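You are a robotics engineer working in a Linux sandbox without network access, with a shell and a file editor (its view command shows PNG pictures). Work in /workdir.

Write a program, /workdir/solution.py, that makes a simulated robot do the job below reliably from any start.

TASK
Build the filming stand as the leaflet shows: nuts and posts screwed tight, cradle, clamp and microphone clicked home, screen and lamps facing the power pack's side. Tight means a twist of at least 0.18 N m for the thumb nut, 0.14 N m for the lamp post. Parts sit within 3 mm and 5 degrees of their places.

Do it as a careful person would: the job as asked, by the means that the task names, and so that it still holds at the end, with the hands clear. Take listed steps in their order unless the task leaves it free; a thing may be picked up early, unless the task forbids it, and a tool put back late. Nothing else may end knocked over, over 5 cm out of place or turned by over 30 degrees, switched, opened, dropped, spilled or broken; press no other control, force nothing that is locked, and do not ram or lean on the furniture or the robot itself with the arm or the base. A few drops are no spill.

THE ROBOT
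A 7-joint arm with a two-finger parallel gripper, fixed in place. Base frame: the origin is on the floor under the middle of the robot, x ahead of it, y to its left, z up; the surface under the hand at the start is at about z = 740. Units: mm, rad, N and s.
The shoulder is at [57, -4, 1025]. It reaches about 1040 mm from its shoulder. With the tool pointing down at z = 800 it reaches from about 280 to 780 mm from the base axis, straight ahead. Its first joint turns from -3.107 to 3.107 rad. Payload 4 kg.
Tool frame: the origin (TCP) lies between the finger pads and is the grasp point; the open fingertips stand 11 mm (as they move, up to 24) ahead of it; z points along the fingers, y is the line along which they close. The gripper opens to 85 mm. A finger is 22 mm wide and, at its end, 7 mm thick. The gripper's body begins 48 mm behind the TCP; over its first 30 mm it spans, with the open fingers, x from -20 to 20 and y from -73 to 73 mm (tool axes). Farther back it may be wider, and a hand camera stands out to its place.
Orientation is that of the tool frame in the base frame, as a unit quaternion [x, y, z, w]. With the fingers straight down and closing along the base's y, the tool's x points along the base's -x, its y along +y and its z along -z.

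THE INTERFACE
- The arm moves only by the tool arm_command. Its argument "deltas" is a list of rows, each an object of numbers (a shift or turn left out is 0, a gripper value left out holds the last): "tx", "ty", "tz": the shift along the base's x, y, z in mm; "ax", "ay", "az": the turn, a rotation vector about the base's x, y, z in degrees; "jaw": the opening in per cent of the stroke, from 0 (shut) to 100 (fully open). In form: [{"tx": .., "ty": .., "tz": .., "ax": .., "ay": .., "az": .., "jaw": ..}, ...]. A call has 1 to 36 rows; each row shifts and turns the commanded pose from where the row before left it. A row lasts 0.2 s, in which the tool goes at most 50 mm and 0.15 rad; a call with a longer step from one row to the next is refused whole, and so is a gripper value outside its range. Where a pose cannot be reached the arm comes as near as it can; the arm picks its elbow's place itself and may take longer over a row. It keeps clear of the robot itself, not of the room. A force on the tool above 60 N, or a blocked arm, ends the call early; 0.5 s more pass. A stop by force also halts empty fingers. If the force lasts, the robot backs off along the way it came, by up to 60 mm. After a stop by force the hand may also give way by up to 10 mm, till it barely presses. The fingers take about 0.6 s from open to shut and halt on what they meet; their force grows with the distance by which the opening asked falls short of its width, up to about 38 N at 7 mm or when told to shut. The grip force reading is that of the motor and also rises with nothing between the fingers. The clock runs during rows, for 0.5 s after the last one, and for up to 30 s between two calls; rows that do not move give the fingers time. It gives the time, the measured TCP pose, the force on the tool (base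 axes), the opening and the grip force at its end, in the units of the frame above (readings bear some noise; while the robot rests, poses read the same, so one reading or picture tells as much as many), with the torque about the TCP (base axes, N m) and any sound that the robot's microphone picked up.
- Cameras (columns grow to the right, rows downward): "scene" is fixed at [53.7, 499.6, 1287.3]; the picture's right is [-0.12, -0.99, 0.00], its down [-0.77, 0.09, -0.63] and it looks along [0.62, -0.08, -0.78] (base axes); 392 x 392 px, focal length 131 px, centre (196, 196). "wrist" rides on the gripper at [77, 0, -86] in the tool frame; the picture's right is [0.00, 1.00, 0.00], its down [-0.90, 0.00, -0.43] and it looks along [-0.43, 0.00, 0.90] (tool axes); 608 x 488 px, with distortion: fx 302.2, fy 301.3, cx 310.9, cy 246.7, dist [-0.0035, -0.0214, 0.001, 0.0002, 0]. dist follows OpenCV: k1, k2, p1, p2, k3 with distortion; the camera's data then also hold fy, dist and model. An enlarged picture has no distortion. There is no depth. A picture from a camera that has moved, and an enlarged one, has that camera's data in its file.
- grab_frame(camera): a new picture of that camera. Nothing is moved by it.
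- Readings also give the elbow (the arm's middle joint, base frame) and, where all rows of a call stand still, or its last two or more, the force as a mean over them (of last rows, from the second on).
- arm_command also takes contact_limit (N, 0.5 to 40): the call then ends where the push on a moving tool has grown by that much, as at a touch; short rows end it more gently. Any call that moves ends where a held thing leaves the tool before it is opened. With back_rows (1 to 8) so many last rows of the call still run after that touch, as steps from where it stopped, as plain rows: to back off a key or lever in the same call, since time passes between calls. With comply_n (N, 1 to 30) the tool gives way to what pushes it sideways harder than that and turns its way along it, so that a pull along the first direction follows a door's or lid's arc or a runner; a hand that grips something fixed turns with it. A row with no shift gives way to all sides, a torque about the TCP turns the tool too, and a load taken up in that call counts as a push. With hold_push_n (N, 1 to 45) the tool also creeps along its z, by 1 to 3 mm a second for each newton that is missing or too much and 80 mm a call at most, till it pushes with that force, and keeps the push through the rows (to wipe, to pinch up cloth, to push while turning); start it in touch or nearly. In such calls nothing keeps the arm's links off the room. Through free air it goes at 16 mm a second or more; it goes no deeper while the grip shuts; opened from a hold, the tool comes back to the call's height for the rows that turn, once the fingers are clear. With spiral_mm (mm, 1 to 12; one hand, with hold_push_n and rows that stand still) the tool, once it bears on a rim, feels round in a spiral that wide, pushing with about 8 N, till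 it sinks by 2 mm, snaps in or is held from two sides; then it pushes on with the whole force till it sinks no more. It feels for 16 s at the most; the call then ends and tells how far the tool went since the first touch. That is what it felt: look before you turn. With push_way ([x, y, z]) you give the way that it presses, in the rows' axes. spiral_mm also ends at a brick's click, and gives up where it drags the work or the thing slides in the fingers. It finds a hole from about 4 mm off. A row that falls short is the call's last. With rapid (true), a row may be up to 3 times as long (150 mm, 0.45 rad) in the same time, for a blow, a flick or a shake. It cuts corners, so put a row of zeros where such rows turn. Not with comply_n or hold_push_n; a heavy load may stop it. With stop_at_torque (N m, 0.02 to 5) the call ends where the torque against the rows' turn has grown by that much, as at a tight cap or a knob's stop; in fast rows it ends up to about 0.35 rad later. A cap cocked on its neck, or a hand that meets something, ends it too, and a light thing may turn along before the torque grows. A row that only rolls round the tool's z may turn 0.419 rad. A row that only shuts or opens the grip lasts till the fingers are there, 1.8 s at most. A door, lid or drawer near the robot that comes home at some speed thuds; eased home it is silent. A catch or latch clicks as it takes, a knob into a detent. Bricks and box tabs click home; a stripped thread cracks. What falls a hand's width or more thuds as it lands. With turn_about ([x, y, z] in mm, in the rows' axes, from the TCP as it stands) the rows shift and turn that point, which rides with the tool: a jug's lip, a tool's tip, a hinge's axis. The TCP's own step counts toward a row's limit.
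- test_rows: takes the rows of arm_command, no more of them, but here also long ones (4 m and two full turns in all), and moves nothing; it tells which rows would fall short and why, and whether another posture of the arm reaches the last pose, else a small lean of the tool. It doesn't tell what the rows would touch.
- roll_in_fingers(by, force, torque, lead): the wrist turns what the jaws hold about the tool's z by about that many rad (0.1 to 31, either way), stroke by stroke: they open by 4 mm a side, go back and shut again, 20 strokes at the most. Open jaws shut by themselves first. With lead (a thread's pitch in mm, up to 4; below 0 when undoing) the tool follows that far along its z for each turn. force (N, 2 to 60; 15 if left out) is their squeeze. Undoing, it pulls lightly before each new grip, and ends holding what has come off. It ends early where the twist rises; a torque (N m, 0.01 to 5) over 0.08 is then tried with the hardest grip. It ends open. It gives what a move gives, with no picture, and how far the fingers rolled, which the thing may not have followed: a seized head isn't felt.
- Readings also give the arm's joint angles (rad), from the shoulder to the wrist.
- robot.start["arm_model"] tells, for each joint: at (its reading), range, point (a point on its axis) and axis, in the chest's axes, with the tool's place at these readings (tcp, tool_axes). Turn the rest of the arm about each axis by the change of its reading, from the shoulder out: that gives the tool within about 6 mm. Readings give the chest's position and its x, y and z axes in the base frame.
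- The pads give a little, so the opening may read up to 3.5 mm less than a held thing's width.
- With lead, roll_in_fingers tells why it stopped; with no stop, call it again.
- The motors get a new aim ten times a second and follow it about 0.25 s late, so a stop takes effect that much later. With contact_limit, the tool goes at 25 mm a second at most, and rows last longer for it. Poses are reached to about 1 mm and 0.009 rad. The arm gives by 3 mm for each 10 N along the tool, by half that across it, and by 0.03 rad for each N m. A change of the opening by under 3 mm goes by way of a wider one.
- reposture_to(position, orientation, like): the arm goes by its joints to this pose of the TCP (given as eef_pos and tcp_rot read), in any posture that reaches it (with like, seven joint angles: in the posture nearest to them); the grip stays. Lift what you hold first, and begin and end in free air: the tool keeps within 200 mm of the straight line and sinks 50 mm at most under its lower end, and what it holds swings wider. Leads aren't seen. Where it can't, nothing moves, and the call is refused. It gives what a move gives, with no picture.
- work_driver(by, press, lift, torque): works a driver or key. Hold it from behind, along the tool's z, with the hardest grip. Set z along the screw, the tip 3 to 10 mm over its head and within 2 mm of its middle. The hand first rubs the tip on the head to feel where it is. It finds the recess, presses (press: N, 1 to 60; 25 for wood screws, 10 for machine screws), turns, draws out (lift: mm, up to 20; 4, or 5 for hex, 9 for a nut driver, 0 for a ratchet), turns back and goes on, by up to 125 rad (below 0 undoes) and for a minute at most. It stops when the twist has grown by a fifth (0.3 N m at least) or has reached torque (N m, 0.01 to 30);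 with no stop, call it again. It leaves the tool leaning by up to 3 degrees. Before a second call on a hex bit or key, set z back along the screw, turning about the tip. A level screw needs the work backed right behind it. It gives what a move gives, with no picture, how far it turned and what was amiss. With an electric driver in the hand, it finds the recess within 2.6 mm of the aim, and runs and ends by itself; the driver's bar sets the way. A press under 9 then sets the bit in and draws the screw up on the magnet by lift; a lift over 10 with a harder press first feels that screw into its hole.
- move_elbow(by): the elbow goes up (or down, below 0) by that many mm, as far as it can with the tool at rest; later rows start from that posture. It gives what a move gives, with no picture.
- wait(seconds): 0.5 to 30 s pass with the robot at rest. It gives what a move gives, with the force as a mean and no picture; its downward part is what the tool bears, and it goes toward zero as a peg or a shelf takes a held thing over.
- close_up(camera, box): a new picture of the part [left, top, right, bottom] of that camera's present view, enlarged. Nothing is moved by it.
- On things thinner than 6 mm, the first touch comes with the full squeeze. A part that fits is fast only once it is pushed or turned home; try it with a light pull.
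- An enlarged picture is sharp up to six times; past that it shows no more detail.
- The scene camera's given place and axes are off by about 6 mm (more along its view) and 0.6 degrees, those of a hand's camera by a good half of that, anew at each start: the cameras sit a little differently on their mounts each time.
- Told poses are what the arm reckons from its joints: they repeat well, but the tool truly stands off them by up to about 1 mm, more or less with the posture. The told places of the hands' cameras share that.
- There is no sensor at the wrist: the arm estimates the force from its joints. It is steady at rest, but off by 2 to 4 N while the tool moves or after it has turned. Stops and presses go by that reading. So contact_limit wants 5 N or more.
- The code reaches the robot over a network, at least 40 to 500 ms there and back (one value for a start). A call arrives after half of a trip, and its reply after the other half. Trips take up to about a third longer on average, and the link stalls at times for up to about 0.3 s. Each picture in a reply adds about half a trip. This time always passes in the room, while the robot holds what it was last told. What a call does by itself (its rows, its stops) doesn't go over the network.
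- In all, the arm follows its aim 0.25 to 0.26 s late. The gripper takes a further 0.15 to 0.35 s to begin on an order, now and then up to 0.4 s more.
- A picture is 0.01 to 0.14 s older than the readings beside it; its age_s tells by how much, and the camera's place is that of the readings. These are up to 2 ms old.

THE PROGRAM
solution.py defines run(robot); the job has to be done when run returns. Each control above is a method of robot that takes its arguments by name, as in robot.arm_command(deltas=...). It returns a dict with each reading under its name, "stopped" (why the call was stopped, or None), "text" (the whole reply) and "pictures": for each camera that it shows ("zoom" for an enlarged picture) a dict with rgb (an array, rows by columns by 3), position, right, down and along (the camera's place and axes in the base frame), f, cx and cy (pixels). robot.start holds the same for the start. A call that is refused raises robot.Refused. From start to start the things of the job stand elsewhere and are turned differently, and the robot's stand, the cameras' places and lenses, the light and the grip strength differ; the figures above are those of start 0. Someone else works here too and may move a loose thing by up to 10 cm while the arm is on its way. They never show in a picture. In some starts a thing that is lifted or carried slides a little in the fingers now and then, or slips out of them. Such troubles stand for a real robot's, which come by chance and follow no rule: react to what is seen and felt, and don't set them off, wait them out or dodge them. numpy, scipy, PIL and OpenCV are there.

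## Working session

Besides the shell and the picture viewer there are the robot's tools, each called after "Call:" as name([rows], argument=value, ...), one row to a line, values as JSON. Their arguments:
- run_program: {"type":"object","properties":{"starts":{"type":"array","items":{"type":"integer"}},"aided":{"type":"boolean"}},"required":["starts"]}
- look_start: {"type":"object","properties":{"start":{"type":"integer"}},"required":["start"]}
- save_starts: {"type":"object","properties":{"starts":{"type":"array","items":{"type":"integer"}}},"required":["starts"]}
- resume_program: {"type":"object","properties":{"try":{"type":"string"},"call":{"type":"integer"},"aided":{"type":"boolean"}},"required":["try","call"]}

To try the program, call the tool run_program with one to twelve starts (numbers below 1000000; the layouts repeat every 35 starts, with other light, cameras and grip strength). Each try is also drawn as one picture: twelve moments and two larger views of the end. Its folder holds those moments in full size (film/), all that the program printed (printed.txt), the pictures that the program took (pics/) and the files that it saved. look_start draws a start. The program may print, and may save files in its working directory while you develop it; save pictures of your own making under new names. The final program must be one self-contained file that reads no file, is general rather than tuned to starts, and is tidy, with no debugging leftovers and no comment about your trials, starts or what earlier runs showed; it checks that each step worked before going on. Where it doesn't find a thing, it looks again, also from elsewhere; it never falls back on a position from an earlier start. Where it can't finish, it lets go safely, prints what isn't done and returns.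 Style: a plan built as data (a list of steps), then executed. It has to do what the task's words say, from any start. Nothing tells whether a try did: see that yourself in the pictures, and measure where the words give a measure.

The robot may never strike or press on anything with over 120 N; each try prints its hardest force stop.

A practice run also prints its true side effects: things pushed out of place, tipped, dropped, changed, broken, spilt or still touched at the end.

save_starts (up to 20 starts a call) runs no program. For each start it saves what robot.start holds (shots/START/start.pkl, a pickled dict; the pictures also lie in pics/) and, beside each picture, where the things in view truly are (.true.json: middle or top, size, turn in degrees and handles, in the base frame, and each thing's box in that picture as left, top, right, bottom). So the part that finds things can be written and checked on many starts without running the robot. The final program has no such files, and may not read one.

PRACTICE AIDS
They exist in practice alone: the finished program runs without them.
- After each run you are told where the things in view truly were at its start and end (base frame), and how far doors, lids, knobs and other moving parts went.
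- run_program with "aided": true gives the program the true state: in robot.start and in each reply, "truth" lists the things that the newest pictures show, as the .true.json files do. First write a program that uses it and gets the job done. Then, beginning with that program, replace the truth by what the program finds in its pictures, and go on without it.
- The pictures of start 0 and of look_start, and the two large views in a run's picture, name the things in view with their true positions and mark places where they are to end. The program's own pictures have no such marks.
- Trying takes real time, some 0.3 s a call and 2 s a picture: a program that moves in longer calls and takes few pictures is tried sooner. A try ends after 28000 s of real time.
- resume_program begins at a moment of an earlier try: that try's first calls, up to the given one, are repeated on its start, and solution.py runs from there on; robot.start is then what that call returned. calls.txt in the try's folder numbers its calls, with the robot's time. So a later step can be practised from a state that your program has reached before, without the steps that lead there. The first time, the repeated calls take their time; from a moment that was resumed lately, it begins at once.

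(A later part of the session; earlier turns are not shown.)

```bash
cd /workdir; cat dev/tl.py dev/pp.py dev/mkstate.py; python3 dev/tl.py 030_start248 330 420 | cut -c1-120
```

```text
"""timeline of a run from its pictures: tl.py RUN FROM TO"""
exec(open('/workdir/dev/lib.py').read())
run=sys.argv[1]; L=[l.split() for l in open(f'/workdir/runs/{run}/calls.txt')]
o=''
for l in L[int(sys.argv[2])-1:int(sys.argv[3])]:
    if l[3]=='close_up':
        c=json.load(open(picfile(run,int(l[0]))[:-4]+'.json')); t=camera_pose(c)@inverse(CAMERA_IN_TOOL)
        print(o,l[0],l[1],t[:3,3].round(),polar(t)[3:].round(),round(c['f'])); o=''
    else: o+=l[3][0]+str(int(float(l[1])))+' '
print(o)
"""pp.py COLS SCALE run n n run n ... : the program's pictures by call number"""
exec(open('/workdir/dev/lib.py').read())
cols=int(sys.argv[1]); sc=float(sys.argv[2]); ims=[]
for a in sys.argv[3:]:
    if 'start' in a: run=a; continue
    im=cv2.imread(picfile(run,int(a)))[::-1,::-1]; im=np.clip(255*(im/255.)**(1/1.4),0,255).astype(np.uint8)
    im=cv2.resize(im,(int(608*sc),int(488*sc)),interpolation=cv2.INTER_AREA); cv2.putText(im,run[4:]+' '+a,(4,14),0,.45,(0,255,255)); ims.append(im)
tile(ims,cols)
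"""mkstate.py RUN CALL 'step name' : a state for a run of the final build"""
exec(open('/workdir/dev/lib.py').read())
run,n=sys.argv[1],int(sys.argv[2]); b=replay_survey(run); advance(b,sys.argv[3]); T=b.scene.things
lens=json.load(open(f'/workdir/runs/{run}/pics/000_wrist.json'))
lay=int(run.split('start')[1])%35; d=pickle.load(open(f'/workdir/shots/{lay}/start.pkl','rb'))
off=camera_pose(d['pictures']['wrist'])@inverse(CAMERA_IN_TOOL)[:,3]-[*d['eef_pos'],1]; print(off)
pickle.dump({n:dict(mount=b.mount.pose,offset=off,level=b.scene.level,front=b.scene.front,ground=b.scene.ground.points[b.scene.ground.vertices],lens=lens,
 things=[(t.kind.name,t.pose,T.index(t.holder) if t.holder in T else None,t.fitted) for t in T],built={k:T.index(v) for k,v in b.built.items()},reply={},n=n)},open(f'/workdir/dev/state_{run}.pkl','wb'))
 330 865.1 [464. 382. 905.] [-178.   -0.   -0.] 602
a867 a870 a872 a874  335 874.2 [464. 383. 930.] [-178.   -0.   -0.] 915
a880  337 880.2 [461. 378. 976.] [-340.    0.   -0.] 401
a885  339 885.7 [461. 380. 976.] [-180.    0.   -0.] 401
a889  341 889.6 [624. 251. 934.] [-180.    0.    0.] 401
a892  343 892.6 [624. 251. 849.] [-240.   -0.   -0.] 401
a898  345 898.7 [624. 251. 849.] [-60.   0.   0.] 401
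a906  347 906.2 [621. 251. 829.] [-235.    0.    0.] 1162
a909  349 909.3 [621. 251. 787.] [-235.    0.    0.] 820
a911 a912 a921 a922  354 922.2 [253. 591. 928.] [-26.   0.  -0.] 558
a925  356 925.9 [256. 592. 907.] [-27.  -0.   0.] 580
a927 a931 a932 a934  361 934.7 [255. 592. 932.] [-27.  -0.   0.] 920
a936  363 936.8 [253. 590. 975.] [-20.   0.  -0.] 401
a942  365 942.9 [254. 590. 975.] [-200.    0.   -0.] 401
a947  367 948.0 [616. 373. 944.] [-200.    0.   -5.] 401
a949  369 949.9 [628. 381. 859.] [-180.   -0.    0.] 401
a955  371 955.5 [628. 382. 860.] [-340.    0.    0.] 401
a960  373 960.3 [629. 380. 859.] [-264.   -0.    0.] 1162
a963  375 963.5 [628. 380. 818.] [-264.   -0.    0.] 876
a965 a967 a974  379 974.9 [455. 373. 989.] [-87.   0.   0.] 602
w976 a979 a981  383 981.8 [ 339.  469. 1035.] [-119.    0.   -0.] 401
a986  385 986.3 [ 339.  468. 1035.] [-240.    0.    0.] 401
a993  387 993.1 [ 461.  381. 1015.] [-340.    0.   -0.] 401
a998  389 998.7 [ 462.  380. 1016.] [-180.    0.   -0.] 401
a1006  391 1006.9 [ 253.  590. 1015.] [-20.   0.  -0.] 401
a1013  393 1013.1 [ 253.  590. 1016.] [-200.    0.   -0.] 401
a1018  395 1018.2 [454. 374. 990.] [-88.   0.  -0.] 602
a1020  397 1020.7 [455. 373. 969.] [-85.   0.   0.] 615
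a1022 a1024 a1025 a1027 a1028 a1030 a1031 a1033 a1034 a1036 a1037 a1039 a1040 a1042 a1043 w1044 a1047 a1049  416 1049.6 
a1054  418 1054.1 [ 339.  468. 1036.] [-240.    0.   -0.] 401
a1060  420 1060.9 [ 462.  380. 1016.] [-340.    0.    0.] 401
```

View /workdir/runs/030_start246/film.png

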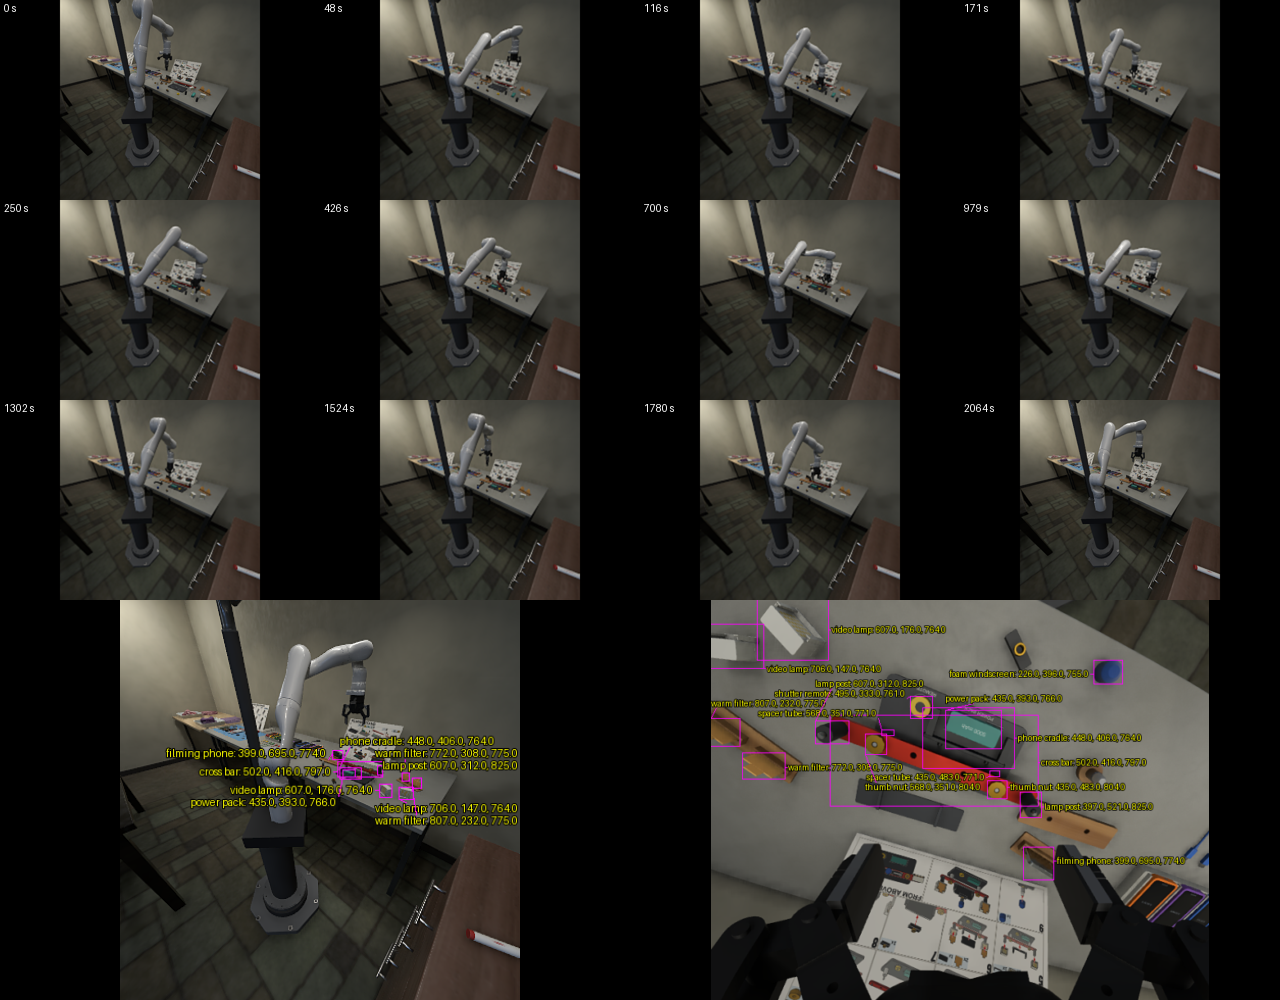

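```bash
cd /workdir; export OMP_NUM_THREADS=1; python3 dev/tl.py 030_start246 300 631 | awk 'NR<200' | cut -c1-110 | awk '{printf "%s\n",$0}' | sed -n '8,42p'; python3 dev/tl.py 030_start248 420 520 | cut -c1-130 | grep -v ' 401$'; python3 dev/pp.py 3 1 030_start248 375 379 387 389 395 397
```

```text
a1035  337 1036.1 [322. 646. 825.] [-111.    0.   -0.] 480
a1039  339 1039.7 [323. 645. 784.] [-110.    0.   -0.] 378
a1041 a1044 a1048  343 1048.4 [500. 417. 856.] [-88.  -0.   0.] 338
a1052  345 1052.3 [502. 415. 836.] [-88.   0.   0.] 338
a1055 a1058  348 1058.7 [501. 416. 821.] [-88.  -0.  -0.] 338
a1077 a1094 w1095 a1097 a1098 a1101  355 1101.7 [ 480.  396. 1035.] [-120.   -0.    0.] 401
a1104 w1105 a1107 a1111  360 1111.7 [ 480.  396. 1035.] [-120.   -0.   -0.] 401
a1116  362 1116.6 [ 481.  397. 1035.] [-240.   -0.   -0.] 401
a1123  364 1124.0 [ 481.  396. 1028.] [-60.   0.  -0.] 401
a1128  366 1128.9 [ 480.  397. 1028.] [-180.    0.   -0.] 401
a1133  368 1133.9 [ 482.  396. 1028.] [-300.    0.    0.] 401
a1168  370 1168.6 [417. 288. 859.] [-180.   -0.    0.] 401
a1173  372 1173.6 [417. 288. 858.] [-60.   0.   0.] 401
a1182  374 1182.3 [417. 289. 859.] [-320.    0.   -0.] 401
a1204  376 1204.7 [418. 289. 920.] [-320.    0.    0.] 401
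a1206  378 1207.0 [417. 288. 858.] [-340.   -0.    0.] 401
a1211  380 1211.3 [417. 288. 858.] [-240.    0.   -0.] 401
a1215  382 1215.7 [417. 289. 857.] [-140.   -0.   -0.] 401
a1236 a1238 a1240 a1241  387 1241.3 [451. 223. 803.] [-147.   19.  -30.] 654
a1244  389 1245.1 [462. 243. 769.] [-149.   18.  -30.] 496
a1247 a1249 a1251 a1252 a1254 a1256 m1258 a1260 a1261 a1262 a1264 a1265 m1266  403 1267.1 [347. 497. 823.] [-1
a1272 a1273 a1275 a1277 a1279 a1280 a1282 a1283  412 1283.9 [319. 440. 935.] [-100.    0.   -0.] 401
a1289  414 1289.9 [319. 440. 813.] [-195.    0.   -0.] 480
a1293  416 1293.6 [318. 440. 772.] [-195.   -0.   -0.] 378
a1296 a1297 a1300 w1302 a1304 a1307  423 1307.5 [ 481.  397. 1035.] [-120.    0.   -0.] 401
a1312  425 1312.4 [ 480.  397. 1035.] [-240.    0.   -0.] 401
a1319  427 1320.0 [ 375.  439. 1029.] [-60.  -0.  -0.] 401
a1324  429 1325.1 [ 376.  439. 1030.] [-180.    0.   -0.] 401
a1329  431 1330.1 [ 375.  439. 1028.] [-300.    0.    0.] 401
a1364  433 1364.4 [229. 533. 863.] [-220.    0.   -0.] 401
a1368  435 1368.7 [230. 534. 863.] [-120.   -0.   -0.] 401
a1372  437 1373.0 [230. 533. 862.] [-20.   0.  -0.] 401
a1389  439 1390.0 [229. 534. 925.] [-20.   0.   0.] 401
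a1396  441 1397.0 [229. 534. 862.] [-220.    0.   -0.] 401
a1401  443 1401.5 [229. 534. 862.] [-120.    0.   -0.] 401
a1085  428 1085.9 [455. 371. 990.] [-84.   0.  -0.] 602
a1088  430 1088.5 [454. 372. 969.] [-82.   0.  -0.] 615
a1090 a1092 a1093 a1094 a1096 a1098 a1099 a1101 a1102 a1104 a1105 a1107 a1108 a1110 a1111 w1112 a1115 a1117  449 1117.2 [ 340.  46
a1153  461 1153.2 [628. 380. 859.] [-264.   -0.    0.] 623
a1179  474 1179.5 [628. 381. 859.] [-264.    0.    0.] 1162
a1182  476 1182.5 [627. 382. 821.] [-262.   -0.    0.] 876
a1184 a1185 a1193  480 1193.7 [456. 371. 987.] [-82.   0.  -0.] 592
a1196  482 1196.3 [455. 371. 966.] [-82.   0.  -0.] 602
a1198 a1199 a1200 a1201 a1202 a1204 a1205 a1206 a1207 a1209 a1209 a1211 a1212 a1213 a1214 w1215 a1218 a1220  501 1220.9 [ 339.  46
a1256  513 1256.9 [454. 371. 987.] [-83.   0.  -0.] 592
a1259  515 1259.3 [455. 371. 967.] [-82.   0.  -0.] 602
a1261 a1262 a1263 a1265 a1265 
```

View /workdir/pics/m.png

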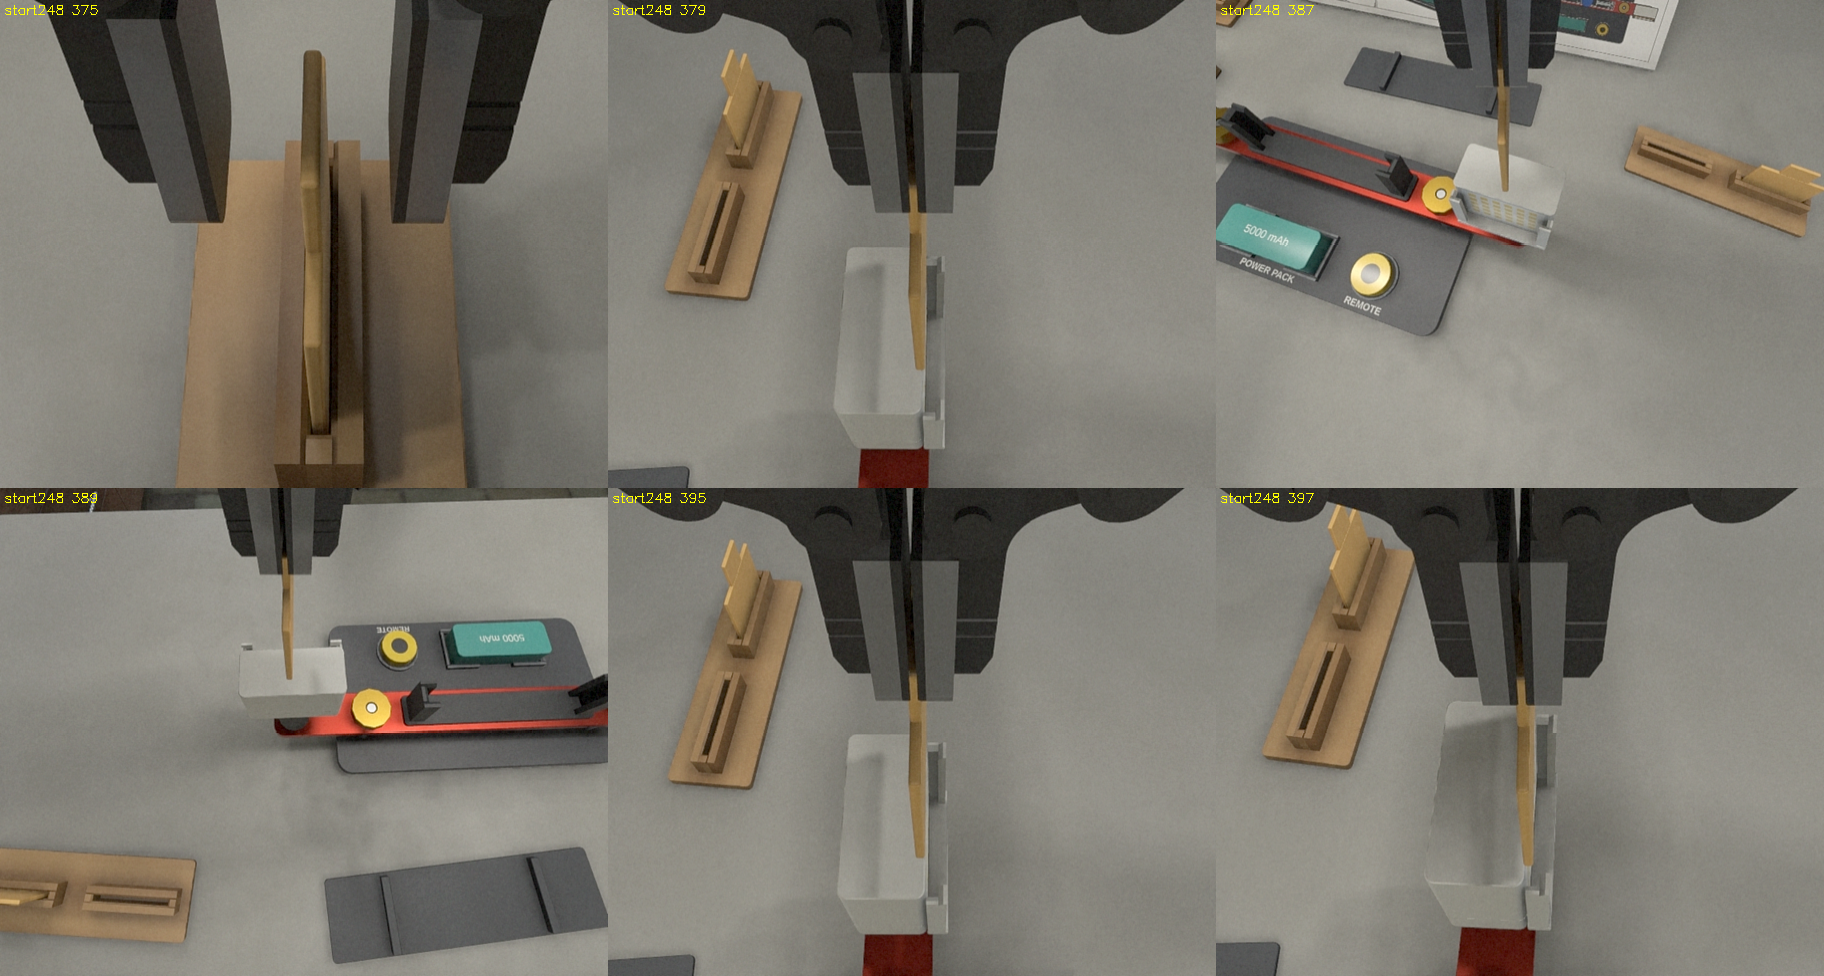

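```bash
cd /workdir; export OMP_NUM_THREADS=1 OPENBLAS_NUM_THREADS=1; sed -n '/^def picfile/,$p' dev/lib.py; sed -n '/^def fit(/,/^def calibrate/p' src/c_vision.py;  sed -n '/def _find_edges/,/^def /p' src/c_vision.py; grep -n -A6 '^LAMP =' src/b_models.py; python3 dev/tl.py 030_start246 444 520 | cut -c1-150 | head -24; python3 dev/pp.py 3 1 030_start246 339 343 345 348 360 362
```

```text
def picfile(run,n):
    calls=[int(l.split()[0]) for l in open(f'/workdir/runs/{run}/calls.txt') if 'close_up' in l]
    F=sorted(glob.glob(f'/workdir/runs/{run}/pics/*_zoom.png'),key=lambda f:int(os.path.basename(f).split('_')[0]))
    return F[calls[-len(F):].index(n)]
def pic(run,n,mount,w=85.2):
    f=picfile(run,n); c=json.load(open(f[:-4]+'.json')); c['rgb']=cv2.imread(f)[...,::-1].copy()
    return View(c,mount,w)
def topview(sc,c,r=160,S=480,extra=(),mark=None):
    im=np.full((S,S,3),255,np.uint8); L=[]
    for sh,p,col in [(*t.body,(0,0,255) if t is mark else (0,0,0)) for t in sc.things]+[(*b,(0,160,0)) for b in extra]:
        for s in sh.solids: P=carry(p,s.corners); L.append((P[:,2].max(),P,col))
    for z,P,col in sorted(L,key=lambda x:x[0]):
        q=cv2.convexHull((np.c_[c[1]-P[:,1],c[0]-P[:,0]]*S/2/r+S/2).astype(np.int32)); o=im.copy(); g=int(max(60,240-(z-740)*1.3))
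        cv2.fillConvexPoly(o,q,(g,g,g)); im=cv2.addWeighted(o,.4,im,.6,0); cv2.polylines(im,[q],True,col,1,cv2.LINE_AA)
    return im
def state_of(run,n=None):
    S=pickle.load(open(f'/workdir/runs/{run}/states.pkl','rb')); d=S[max(k for k in S if n is None or k<=n)]
    b=Builder.__new__(Builder); b.scene=sc=Scene(); sc.level=d['level']; sc.front=d.get('front',0); b.held=None
    T=sc.things=[Thing(KINDS[n],p,None,f) for n,p,h,f in d['things']]
    for t,x in zip(T,d['things']): t.holder=None if x[2] is None else T[x[2]]
    b.built={k:T[i] for k,i in d['built'].items()}; sc.note_ground()
    if 'ground' in d: sc.ground=ConvexHull(d['ground'])
    b.mount=Mount(); b.mount.pose=d['mount']; return b
def snap(*a): return ''
def replay_survey(run):
    """mount and scene of a run without logs, from its pictures"""
    cache=f'/tmp/replay_{run}.pkl'
    b=Builder.__new__(Builder); b.scene=Scene(); b.built={}; b.held=None; b.mount=Mount()
    if not os.path.exists(cache):
        calls=iter([int(l.split()[0]) for l in open(f'/workdir/runs/{run}/calls.txt') if 'close_up' in l])
        class FA:
            mount=b.mount
            def picture(s,*a): return pic(run,next(calls),b.mount)
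        b.arm=FA(); b.look_at=lambda *a: b.arm.picture()
        while not b.scene.things:
            v=b.arm.picture(); b.scene.scan([alone("foot")],[v],carry(v.tool,[0,0,310]),260)
        foot=b.scene.things[0]; assert b.calibrate_on(foot); foot.fitted=True; b.built['foot']=foot; b.survey(); T=b.scene.things
        pickle.dump((b.mount.pose,b.scene.level,b.scene.front,[(t.kind.name,t.pose,T.index(t.holder) if t.holder in T else None,t.fitted) for t in T]),open(cache,'wb'))
    b.mount.pose,b.scene.level,b.scene.front,L=pickle.load(open(cache,'rb'))
    T=b.scene.things=[Thing(KINDS[n],p,None,f) for n,p,h,f in L]
    for t,x in zip(T,L): t.holder=None if x[2] is None else T[x[2]]
    b.built={'foot':T[0]}; b.scene.note_ground(); return b
def advance(b,upto,near={}):
    exec(open('/workdir/src/g_plan.py').read().split('def run')[0],globals())
    for st in PLAN:
        if st.name==upto: break
        p=min(b.scene.loose(st.kind),key=lambda p:length(p.middle-near.get(st.name,b.seat_of(st)[:3,3])))
        p.pose=b.seat_of(st); p.fitted=True; p.holder=b.built[st.base]; b.built[st.name]=p
def fit(shape, pose, views, spread, reach=3.0, screens=(), frame=None):
    """Refines a pose. spread: how far it may be off, as shifts and turns in the frame's axes."""
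    frame = pose if frame is None else frame
    within = inverse(frame) @ pose
    strayed = np.zeros(6)
    for blur in blurs(reach):
        traces = [Trace(v, shape, frame @ within, 3 * blur, [*v.fingers, *screens]) for v in views]
        change = solve([(t, leverage(t, frame)) for t in traces if t.share], np.array(spread, float), strayed, blur)
        strayed += change
        frame = frame @ nudge(change)
    return frame @ within


def edge_match(shape, pose, view, screens=()):
    """The share of the outline that lies on edges, and the share of it that is in view."""
    trace = Trace(view, shape, pose, 0.8, [*view.fingers, *screens])
    return (float(np.average(trace.hits(), weights=trace.weights)) if trace.share else 0.0), trace.share


def colour_match(shape, pose, view, screens=()):
    """The share of the shape's faces that has the right colour in the view."""
    spots, colours = shape.surface(view.eye(pose))
    seen = view.shows(carry(pose, spots), [*view.fingers, *screens])
    columns, rows = view.project(carry(pose, spots[seen]))[0].round().astype(int).T
    names, counts = np.unique(colours[seen], return_counts=True)
    agreed = [view.colours[name][rows, columns][colours[seen] == name].mean() for name in names]
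    return float(np.average(agreed, weights=np.sqrt(counts))) if agreed else 0.0


def likeness(shape, pose, views, screens=()):
    """How well the views show the shape in this pose, from 0 to 1, by its edges and its colours."""
    scores, weights = [0.0], [0.03]
    for view in views:
        edges, share = edge_match(shape, pose, view, screens)
        scores.append(edges * colour_match(shape, pose, view, screens))
        weights.append(share ** 2)
    return float(np.average(scores, weights=weights))


def direction_of(strokes):
    """Which of a view's eight directions the projected strokes have."""
    return np.round(np.angle(strokes) * 8 / np.pi).astype(int) % 8


def search_step(shape):
    return float(np.clip(shape.radius / 14, 3, 10))


def candidates(shape, stance, period, view, middle, radius, count):
    """Rough poses, within radius of middle, in which the view may show the shape.

    stance gives its tilt and height; after a turn by period about the vertical it looks the same.
    """
    step = search_step(shape)
    ticks = np.arange(-radius, radius + step, step)
    places = np.stack(np.meshgrid(ticks, ticks, [0.0]), axis=-1).reshape(-1, 3)
    places = places[np.linalg.norm(places, axis=1) < radius + step] + [middle[0], middle[1], 0]
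    places = places[view.shows(places + stance[:3, 3])]
    if not len(places):
        return []
    size = int(0.5 * step * view.focal / np.median(view.project(places + stance[:3, 3])[1])) * 2 + 1
    ridges = view.widened(size)
    colours = {name: cv2.dilate(view.colours[name], brush(size)) for name in set(shape.spot_colours)}
    found = []
    for yaw in np.linspace(0, period, int(np.radians(period) * shape.radius / (1.6 * step)) + 1, endpoint=False):
        pose = turn(z=yaw) @ stance
        spots, names = shape.surface(carry(inverse(pose), [0, 0, 5000]))
        left, agreed = places, np.ones(len(places))
        for name in sorted(set(names), key=lambda n: colours[n].mean()):
            some = carry(pose, thinned(spots[names == name], 14))
            hopeful = view.look_up(colours[name], left[:, None] + thinned(some, 3), 0.7).mean(axis=1) > 0.4
            left, agreed = left[hopeful], agreed[hopeful]
            agreed = agreed * view.look_up(colours[name], left[:, None] + some, 0.7).mean(axis=1)
            left, agreed = left[agreed > 0.6], agreed[agreed > 0.6]
        tiles = (left[:, :2] // (25 * step)) @ [1000, 1]
        for tile in np.unique(tiles):
            here = left[tiles == tile]
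            typical = shift(*here.mean(axis=0)) @ pose
            points, strokes = (thinned(a, 70) for a in shape.outline(view.eye(typical)))
            along = view.project_strokes(typical, points, strokes)
            edges = view.look_up(ridges, here[:, None] + carry(pose, points), 70, direction_of(along))
            scores = np.average(edges, axis=1, weights=np.abs(along)) * agreed[tiles == tile]
            found.append((scores.max(), shift(*here[scores.argmax()]) @ pose))
    best = []
    for _, pose in sorted(found, key=lambda item: -item[0])[:60]:
        if all(length(pose[:3, 3] - other[:3, 3]) > 4 * step or length(difference(pose, other)[3:]) > 40
               for other in best):
            best.append(pose)
    return best[:count]


def settle(shape, pose, views, reach, screens=(), slide=None, rise=0.0, tilt=0.0, spin=None):
    """Refines the pose of a thing that may be off by about reach; it rises and tilts only as far as is told."""
    slide = reach if slide is None else slide
    spin = np.degrees(reach / shape.radius) if spin is None else spin
    return fit(shape, pose, views, (slide, slide, rise, tilt, tilt, spin), reach, screens, shift(*pose[:3, 3]))


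def spot_leaflet(views, foot):
    """The length of the leaflet's outline that lies on edges, and its pose; no single view holds it whole."""
    places = carry(foot, np.stack(np.meshgrid(range(-320, 321, 8), range(96, 441, 8), [0]), axis=-1).reshape(-1, 3))
    points, strokes = (thinned(rows, 80) for rows in LEAFLET.outline(500 * UP))
    ridges = [view.widened(9) for view in views]

    def likeliest(yaw):
        pose, scores = turn(z=heading(foot[:3, 0]) + yaw), 0
        for view, image in zip(views, ridges):
            if view.shows(places).mean() > 0.1:
                along = view.project_strokes(shift(*places.mean(axis=0)) @ pose, points, strokes)
                edges = view.look_up(image, places[:, None] + carry(pose, points), 90, direction_of(along))
                scores += edges.mean(axis=1)
        return settle(LEAFLET, shift(*places[np.argmax(scores)]) @ pose, views, 8)

    def support(pose):
        traces = [Trace(view, LEAFLET, pose, 0.8, view.fingers) for view in views]
        return sum((trace.hits() - 0.3) @ trace.lengths for trace in traces if trace.share)

    return max(((support(pose), pose) for pose in map(likeliest, range(-21, 22, 3))), key=lambda item: item[0])


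class Sieve:
    """A part's looks from all sides, as masks on a coarse grid: it finds the part at any slant."""
    TILE = 14

    def __init__(self, kind, views, middle, known):
        self.kind, self.shape, self.views = kind, kind.shape, views
        self.step = float(np.clip(self.shape.radius / 12, 1.7, max(4, self.shape.radius / 20)))
        self.half = int(1.2 * self.shape.radius / self.step) + 1
        self.names = np.unique(self.shape.spot_colours)
        self.fresh = {view: unexplained(view, known) for view in views}
        self.layers = {view: self._layers(view, middle) for view in views}
        self._make_masks(max(np.mean([length(view.pose[:3, 3] - middle) for view in views]), 2 * self.shape.radius))

    def _layers(self, view, middle):
        """Widened pictures of the fresh edges in each direction, and of the part's colours."""
        size = int(0.7 * self.step * view.focal / length(view.pose[:3, 3] - middle)) * 2 + 1
        edges = view.widened(size, self.fresh[view]) / 255
        return np.array([*(edges - 0.5 * np.roll(edges, 4, axis=0) - 0.2),
                         *[cv2.dilate(view.colours[name], brush(size)) for name in self.names]], np.float32)

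    def _make_masks(self, distance):
        shape, size = self.shape, 2 * self.half + 1
        spins = np.linspace(0, 2 * np.pi, 3 * self.half, endpoint=False)[:, None]
        self.slants, edges, colours = [], [], []

        def flat(points):
            x, y, z = carry(facing, points).T
            return (x + 1j * y) * distance / (distance + z) / self.step

        def masks(points, layers, weights):
            cells = (points * np.exp(1j * spins)).round() + self.half * (1 + 1j)
            weights, rows, columns = np.broadcast_arrays(weights, np.arange(len(spins))[:, None],
                                                         ((layers * size + cells.imag) * size + cells.real).astype(int))
            return sparse.csr_matrix((weights.ravel(), (rows.ravel(), columns.ravel())),
                                     (len(spins), (8 + len(self.names)) * size ** 2), np.float32)

        for side in sides_of(self.kind.period):
            facing, eye = turn_onto(side, -UP) @ shift(*-shape.middle), shape.middle + distance * side
            points, strokes = shape.outline(eye)
            along = flat(points + strokes) - flat(points)
            some = thinned(along, 70)
            edges.append(masks(flat(thinned(points, 70)), direction_of(some * np.exp(1j * spins)),
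                               np.abs(some) / np.abs(some).sum() * np.sqrt(np.abs(along).sum())))
            spots, names = (thinned(rows, 20) for rows in shape.surface(eye))
            colours.append(masks(flat(spots), 8 + np.searchsorted(self.names, names), 1 / max(len(spots), 1)))
            self.slants += [turn(z=spin) @ facing for spin in np.degrees(spins[:, 0])]
        self.edges, self.colours, self.slants = sparse.vstack(edges), sparse.vstack(colours), np.array(self.slants)

    def glimpses(self, view, middle, radius):
        """Scores and rough poses, of unsure distance, in which this view may show the part."""
        ticks = np.arange(-radius, radius + 1, self.TILE * self.step)
        cells = (np.arange(2 * self.half + self.TILE) - self.half - (self.TILE - 1) / 2) * self.step
        grid = np.stack(np.meshgrid(cells, cells, [0.0]), axis=-1)[:, :, 0]
        found = []
        for aside in np.stack(np.meshgrid(ticks - ticks.mean(), ticks - ticks.mean(), [0.0]), axis=-1).reshape(-1, 3):
            pose, place = view.pose, middle + aside
            frame = shift(*place) @ turn_onto(pose[:3, 2], place - pose[:3, 3]) @ shift(*-pose[:3, 3]) @ pose
            inside = view.shows(carry(frame, grid))
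            tile_shows = inside[self.half:-self.half, self.half:-self.half].any()
            if length(aside) > radius + self.TILE * self.step / 2 or not tile_shows:
                continue
            pixels = view.project(carry(frame, grid))[0]
            patch = np.array([view.sample(layer, pixels) * inside for layer in self.layers[view]])
            if (patch[:8].max(axis=0) > 0.2).sum() < 3 * self.half or patch[8:].max() < 1:
                continue
            windows = sliding_window_view(patch, (self.TILE, self.TILE), axis=(1, 2)).reshape(-1, self.TILE ** 2)
            scores = (self.edges @ windows) * (self.colours @ windows)
            best = scores.max(axis=1)
            for _ in range(8):
                i = best.argmax()
                row, column = divmod(scores[i].argmax(), self.TILE)
                found.append((best[i], frame @ shift(*grid[self.half + row, self.half + column]) @ self.slants[i]))
                best[self.kind.alike(self.slants, self.slants[i], 28)] = -np.inf
        return sorted(found, key=lambda item: -item[0])[:100]

    def ranged(self, score, pose, view, level):
        """A score, and the pose shifted along this view's line of sight to where the others show the part best."""
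        shape, sight = self.shape, view.pose[:3, 3] - carry(pose, self.shape.middle)
        shares = np.arange(-0.11, 0.11, min(self.step, 4) / length(sight))
        moves = np.outer(shares, sight)
        sunk = level - 5 - carry(pose, shape.corners)[:, 2].min() - moves[:, 2]
        scores = score / 10 - np.abs(shares) / 3 - np.maximum(sunk, 0) / 10
        for other in self.views:
            if other is not view:
                (points, strokes), (spots, names) = shape.outline(other.eye(pose)), shape.surface(other.eye(pose))
                along, layers = other.project_strokes(pose, points, strokes), self.layers[other]
                edges = other.look_up(layers, carry(pose, points) + moves[:, None], 0, direction_of(along))
                wanted = 8 + np.searchsorted(self.names, names)
                colours = other.look_up(layers, carry(pose, spots) + moves[:, None], 0, wanted)
                scores += np.average(edges, axis=1, weights=np.abs(along)) * colours.sum(axis=1) / max(len(spots), 1)
        return scores.max(), shift(*moves[scores.argmax()]) @ pose

    def evidence(self, pose, screens):
        """How much fresh edge the part in this pose accounts for, where its colours agree."""
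        total = 0.0
        for view in self.views:
            trace = Trace(view, self.shape, pose, 0.8, [*view.fingers, *screens])
            if trace.share:
                hits = trace.hits() * view.sample(self.fresh[view], trace.pixels)
                crowding = np.exp(-0.5 * (cdist(trace.pixels, trace.pixels) / trace.scale) ** 2) @ trace.lengths / 2.5
                edges = (hits / np.maximum(crowding, 1) - 0.2) @ trace.lengths
                total += edges * colour_match(self.shape, pose, view, screens)
        return total / len(self.views) / (2 * np.pi * self.shape.radius)


def sides_of(period, spacing=15):
    """Directions, evenly spread, from which a thing with this period looks different."""
    sides = []
    for down in np.arange(spacing / 2, 180, spacing):
        count = max(1, int(period * np.sin(np.radians(down)) / spacing))
        sides += [(turn(z=around) @ turn(y=down))[:3, 2] for around in np.linspace(0, period, count, endpoint=False)]
    return sides


def unexplained(view, bodies):
    """For each pixel, how far an edge there is news, given that the view shows these bodies."""
    fresh = np.ones(view.rgb.shape[:2], np.float32)
    for shape, pose in bodies:
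        points, strokes = shape.outline(view.eye(pose))
        seen = view.shows(carry(pose, points))
        ends, depths = view.project(carry(pose, points[seen, None] + strokes[seen, None] * [[-0.5], [0.5]]))
        if seen.any():
            cv2.polylines(fresh, ends.round().astype(np.int32), False, 0.3, int(2 + 1.5 * view.focal / depths.mean()))
        if shape is LEAFLET:
            pixels, depths = view.project(carry(pose, shape.skin))
            if (depths > 60).sum() > 2:
                cv2.fillConvexPoly(fresh, cv2.convexHull(pixels[depths > 60].astype(np.int32)), 0.3)
    return fresh


def red_strips(view, level):
    """Middles of the red patches that, at this level, have about the cross bar's size; the likeliest first."""
    red, green, blue = cv2.split(view.rgb.astype(np.float32) + 4)
    found = []
    for ratio in (1.5, 2.0, 2.6):
        mask = (red > ratio * np.maximum(green, blue)) & (green - blue < 0.22 * (red - blue))
        _, labels, sizes, _ = cv2.connectedComponentsWithStats(mask.astype(np.uint8))
        for label in np.flatnonzero(sizes[1:, cv2.CC_STAT_AREA] >= 20) + 1:
            points = view.ground(np.argwhere(labels == label)[:, ::-1], level)
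            middle, sides, _ = cv2.minAreaRect(points[:, :2].astype(np.float32))
            miss = np.abs(np.sort(sides)[::-1] - (BAR.high - BAR.low)[:2]) @ [1 / 60, 1 / 15]
            found.append((miss, np.array([*middle, level])))
    return [middle for miss, middle in sorted(found, key=lambda item: item[0]) if miss < 3]


def calibrate(mount, sightings, reach):
    def _find_edges(self, view, along, across, span):
        steps = np.arange(-span - 2.0, span + 3)
        grid = (self.pixels[:, None, None] + across[:, None, None] * steps[None, :, None, None]
                + along[:, None, None] * np.array([-2.0, 0, 2])[None, None, :, None])
        tone = view.sample(view.tone, grid)
        profile = tone.mean(axis=2)
        slope = np.sqrt((((profile[:, 2:] - profile[:, :-2]) / 2) ** 2).mean(axis=2))
        skew = np.sqrt((((tone[:, 2:-2, 2] - tone[:, 2:-2, 0]) / 4) ** 2).mean(axis=2))
        before, here, after = slope[:, :-2], slope[:, 1:-1], slope[:, 2:]
        peak = (here > before) & (here >= after)
        self.offsets = steps[2:-2] + peak * (after - before) / np.maximum(4 * here - 2 * before - 2 * after, 1e-9)
        clear = np.maximum(here - 1.2 * skew - 1.2 * view.grain, 0) ** 2
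        self.strengths = peak * clear / (clear + (0.008 + view.grain) ** 2)
        self.contrasts = np.minimum(here / 0.1, 1) ** 0.5

    def pull(self, moved, blur):
        """For each point, how far (pixels) the edges near it are, and how much that counts."""
        misses = self.offsets - moved[:, None]
        near = self.strengths * self.contrasts * np.exp(-0.5 * (misses / blur) ** 2)
        total = near.sum(axis=1) + 1e-9
        return (near * misses).sum(axis=1) / total, self.weights * total / (total + 0.25)

    def hits(self):
        """For each point, how well an edge lies on it, from 0 to 1."""
        slack = 0.7 + 0.35 * self.scale
        return (self.strengths * np.exp(-0.5 * (self.offsets / slack) ** 2)).max(axis=1)


def leverage(trace, frame):
26:LAMP = Shape([slab(56, 26, 3, (0, 47.8), "grey"), box((-28, 28), (-19.6, -13), (0, 4)),
27-              *mirrored([box((25.6, 28), (-17, -13.4), (4, 42.3)), box((22, 28), (-19.6, -17), (4, 42.3))]),
28-              disc(4.3, 0)], 1.5)
29-PHONE = Shape([piece.moved(shift(z=28.4) @ turn(x=90)) for piece in (
30-    slab(119.8, 56.8, 6.5, (-4, 4), "any"), box((-2.8, 0.8), (-12, 14), (4, 4.1)), box((53.5, 55.1), (-7, 8), (4, 4.1)),
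31-    *[lathe([(5.4, -4.5), (5.4, -4.4)], at=(x, 15.4)) for x in (-34.2, -48.2)])], 2.0)
32-FILTER = Shape([box((-24.8, 24.8), (-1.15, 1.15), (0, 43), "wood"),
a1405  445 1405.9 [229. 534. 862.] [-20.  -0.  -0.] 401
a1426 m1428 a1430 a1431 a1433 a1434 a1436 a1437 a1439 a1440 a1442  457 1442.3 [155. 547. 803.] [-213.  -22.  -27.] 648
a1445  459 1446.0 [172. 563. 769.] [-211.  -21.  -28.] 530
a1448 a1449 a1451 a1452 a1455 a1456 m1459 a1460 a1462 a1463 a1465 a1466 a1468 m1469 a1470 m1471  476 1472.2 [230. 444. 823.] [-114.  -53.   24.] 483
a1476 a1478 a1480 a1482 a1483 a1485 a1486 a1487  485 1488.2 [286. 473. 935.] [-120.   -0.    0.] 401
a1493  487 1494.0 [287. 471. 813.] [-199.    0.   -0.] 480
a1497  489 1497.6 [287. 472. 772.] [-199.    0.    0.] 378
a1500 a1501 a1504 w1505 a1507 a1511  496 1511.3 [ 480.  397. 1035.] [-120.   -0.   -0.] 401
a1516  498 1516.3 [ 479.  398. 1035.] [-240.    0.   -0.] 401
a1524  500 1524.3 [ 338.  466. 1030.] [-60.   0.  -0.] 401
a1529  502 1529.2 [ 339.  467. 1030.] [-180.    0.   -0.] 401
a1534  504 1534.2 [ 338.  466. 1030.] [-300.    0.   -0.] 401
a1566  506 1566.9 [266. 510. 857.] [-300.   -0.    0.] 401
a1571  508 1572.0 [266. 510. 857.] [-180.   -0.    0.] 401
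a1576  510 1576.3 [265. 509. 857.] [-80.   0.   0.] 401
a1597  512 1598.0 [266. 509. 920.] [-80.   0.   0.] 401
a1600  514 1601.0 [267. 509. 857.] [-120.   -0.    0.] 401
a1605  516 1605.3 [265. 509. 857.] [-20.   0.  -0.] 401
a1613  518 1613.3 [266. 510. 857.] [-260.    0.   -0.] 401
a1642 a1644 
```

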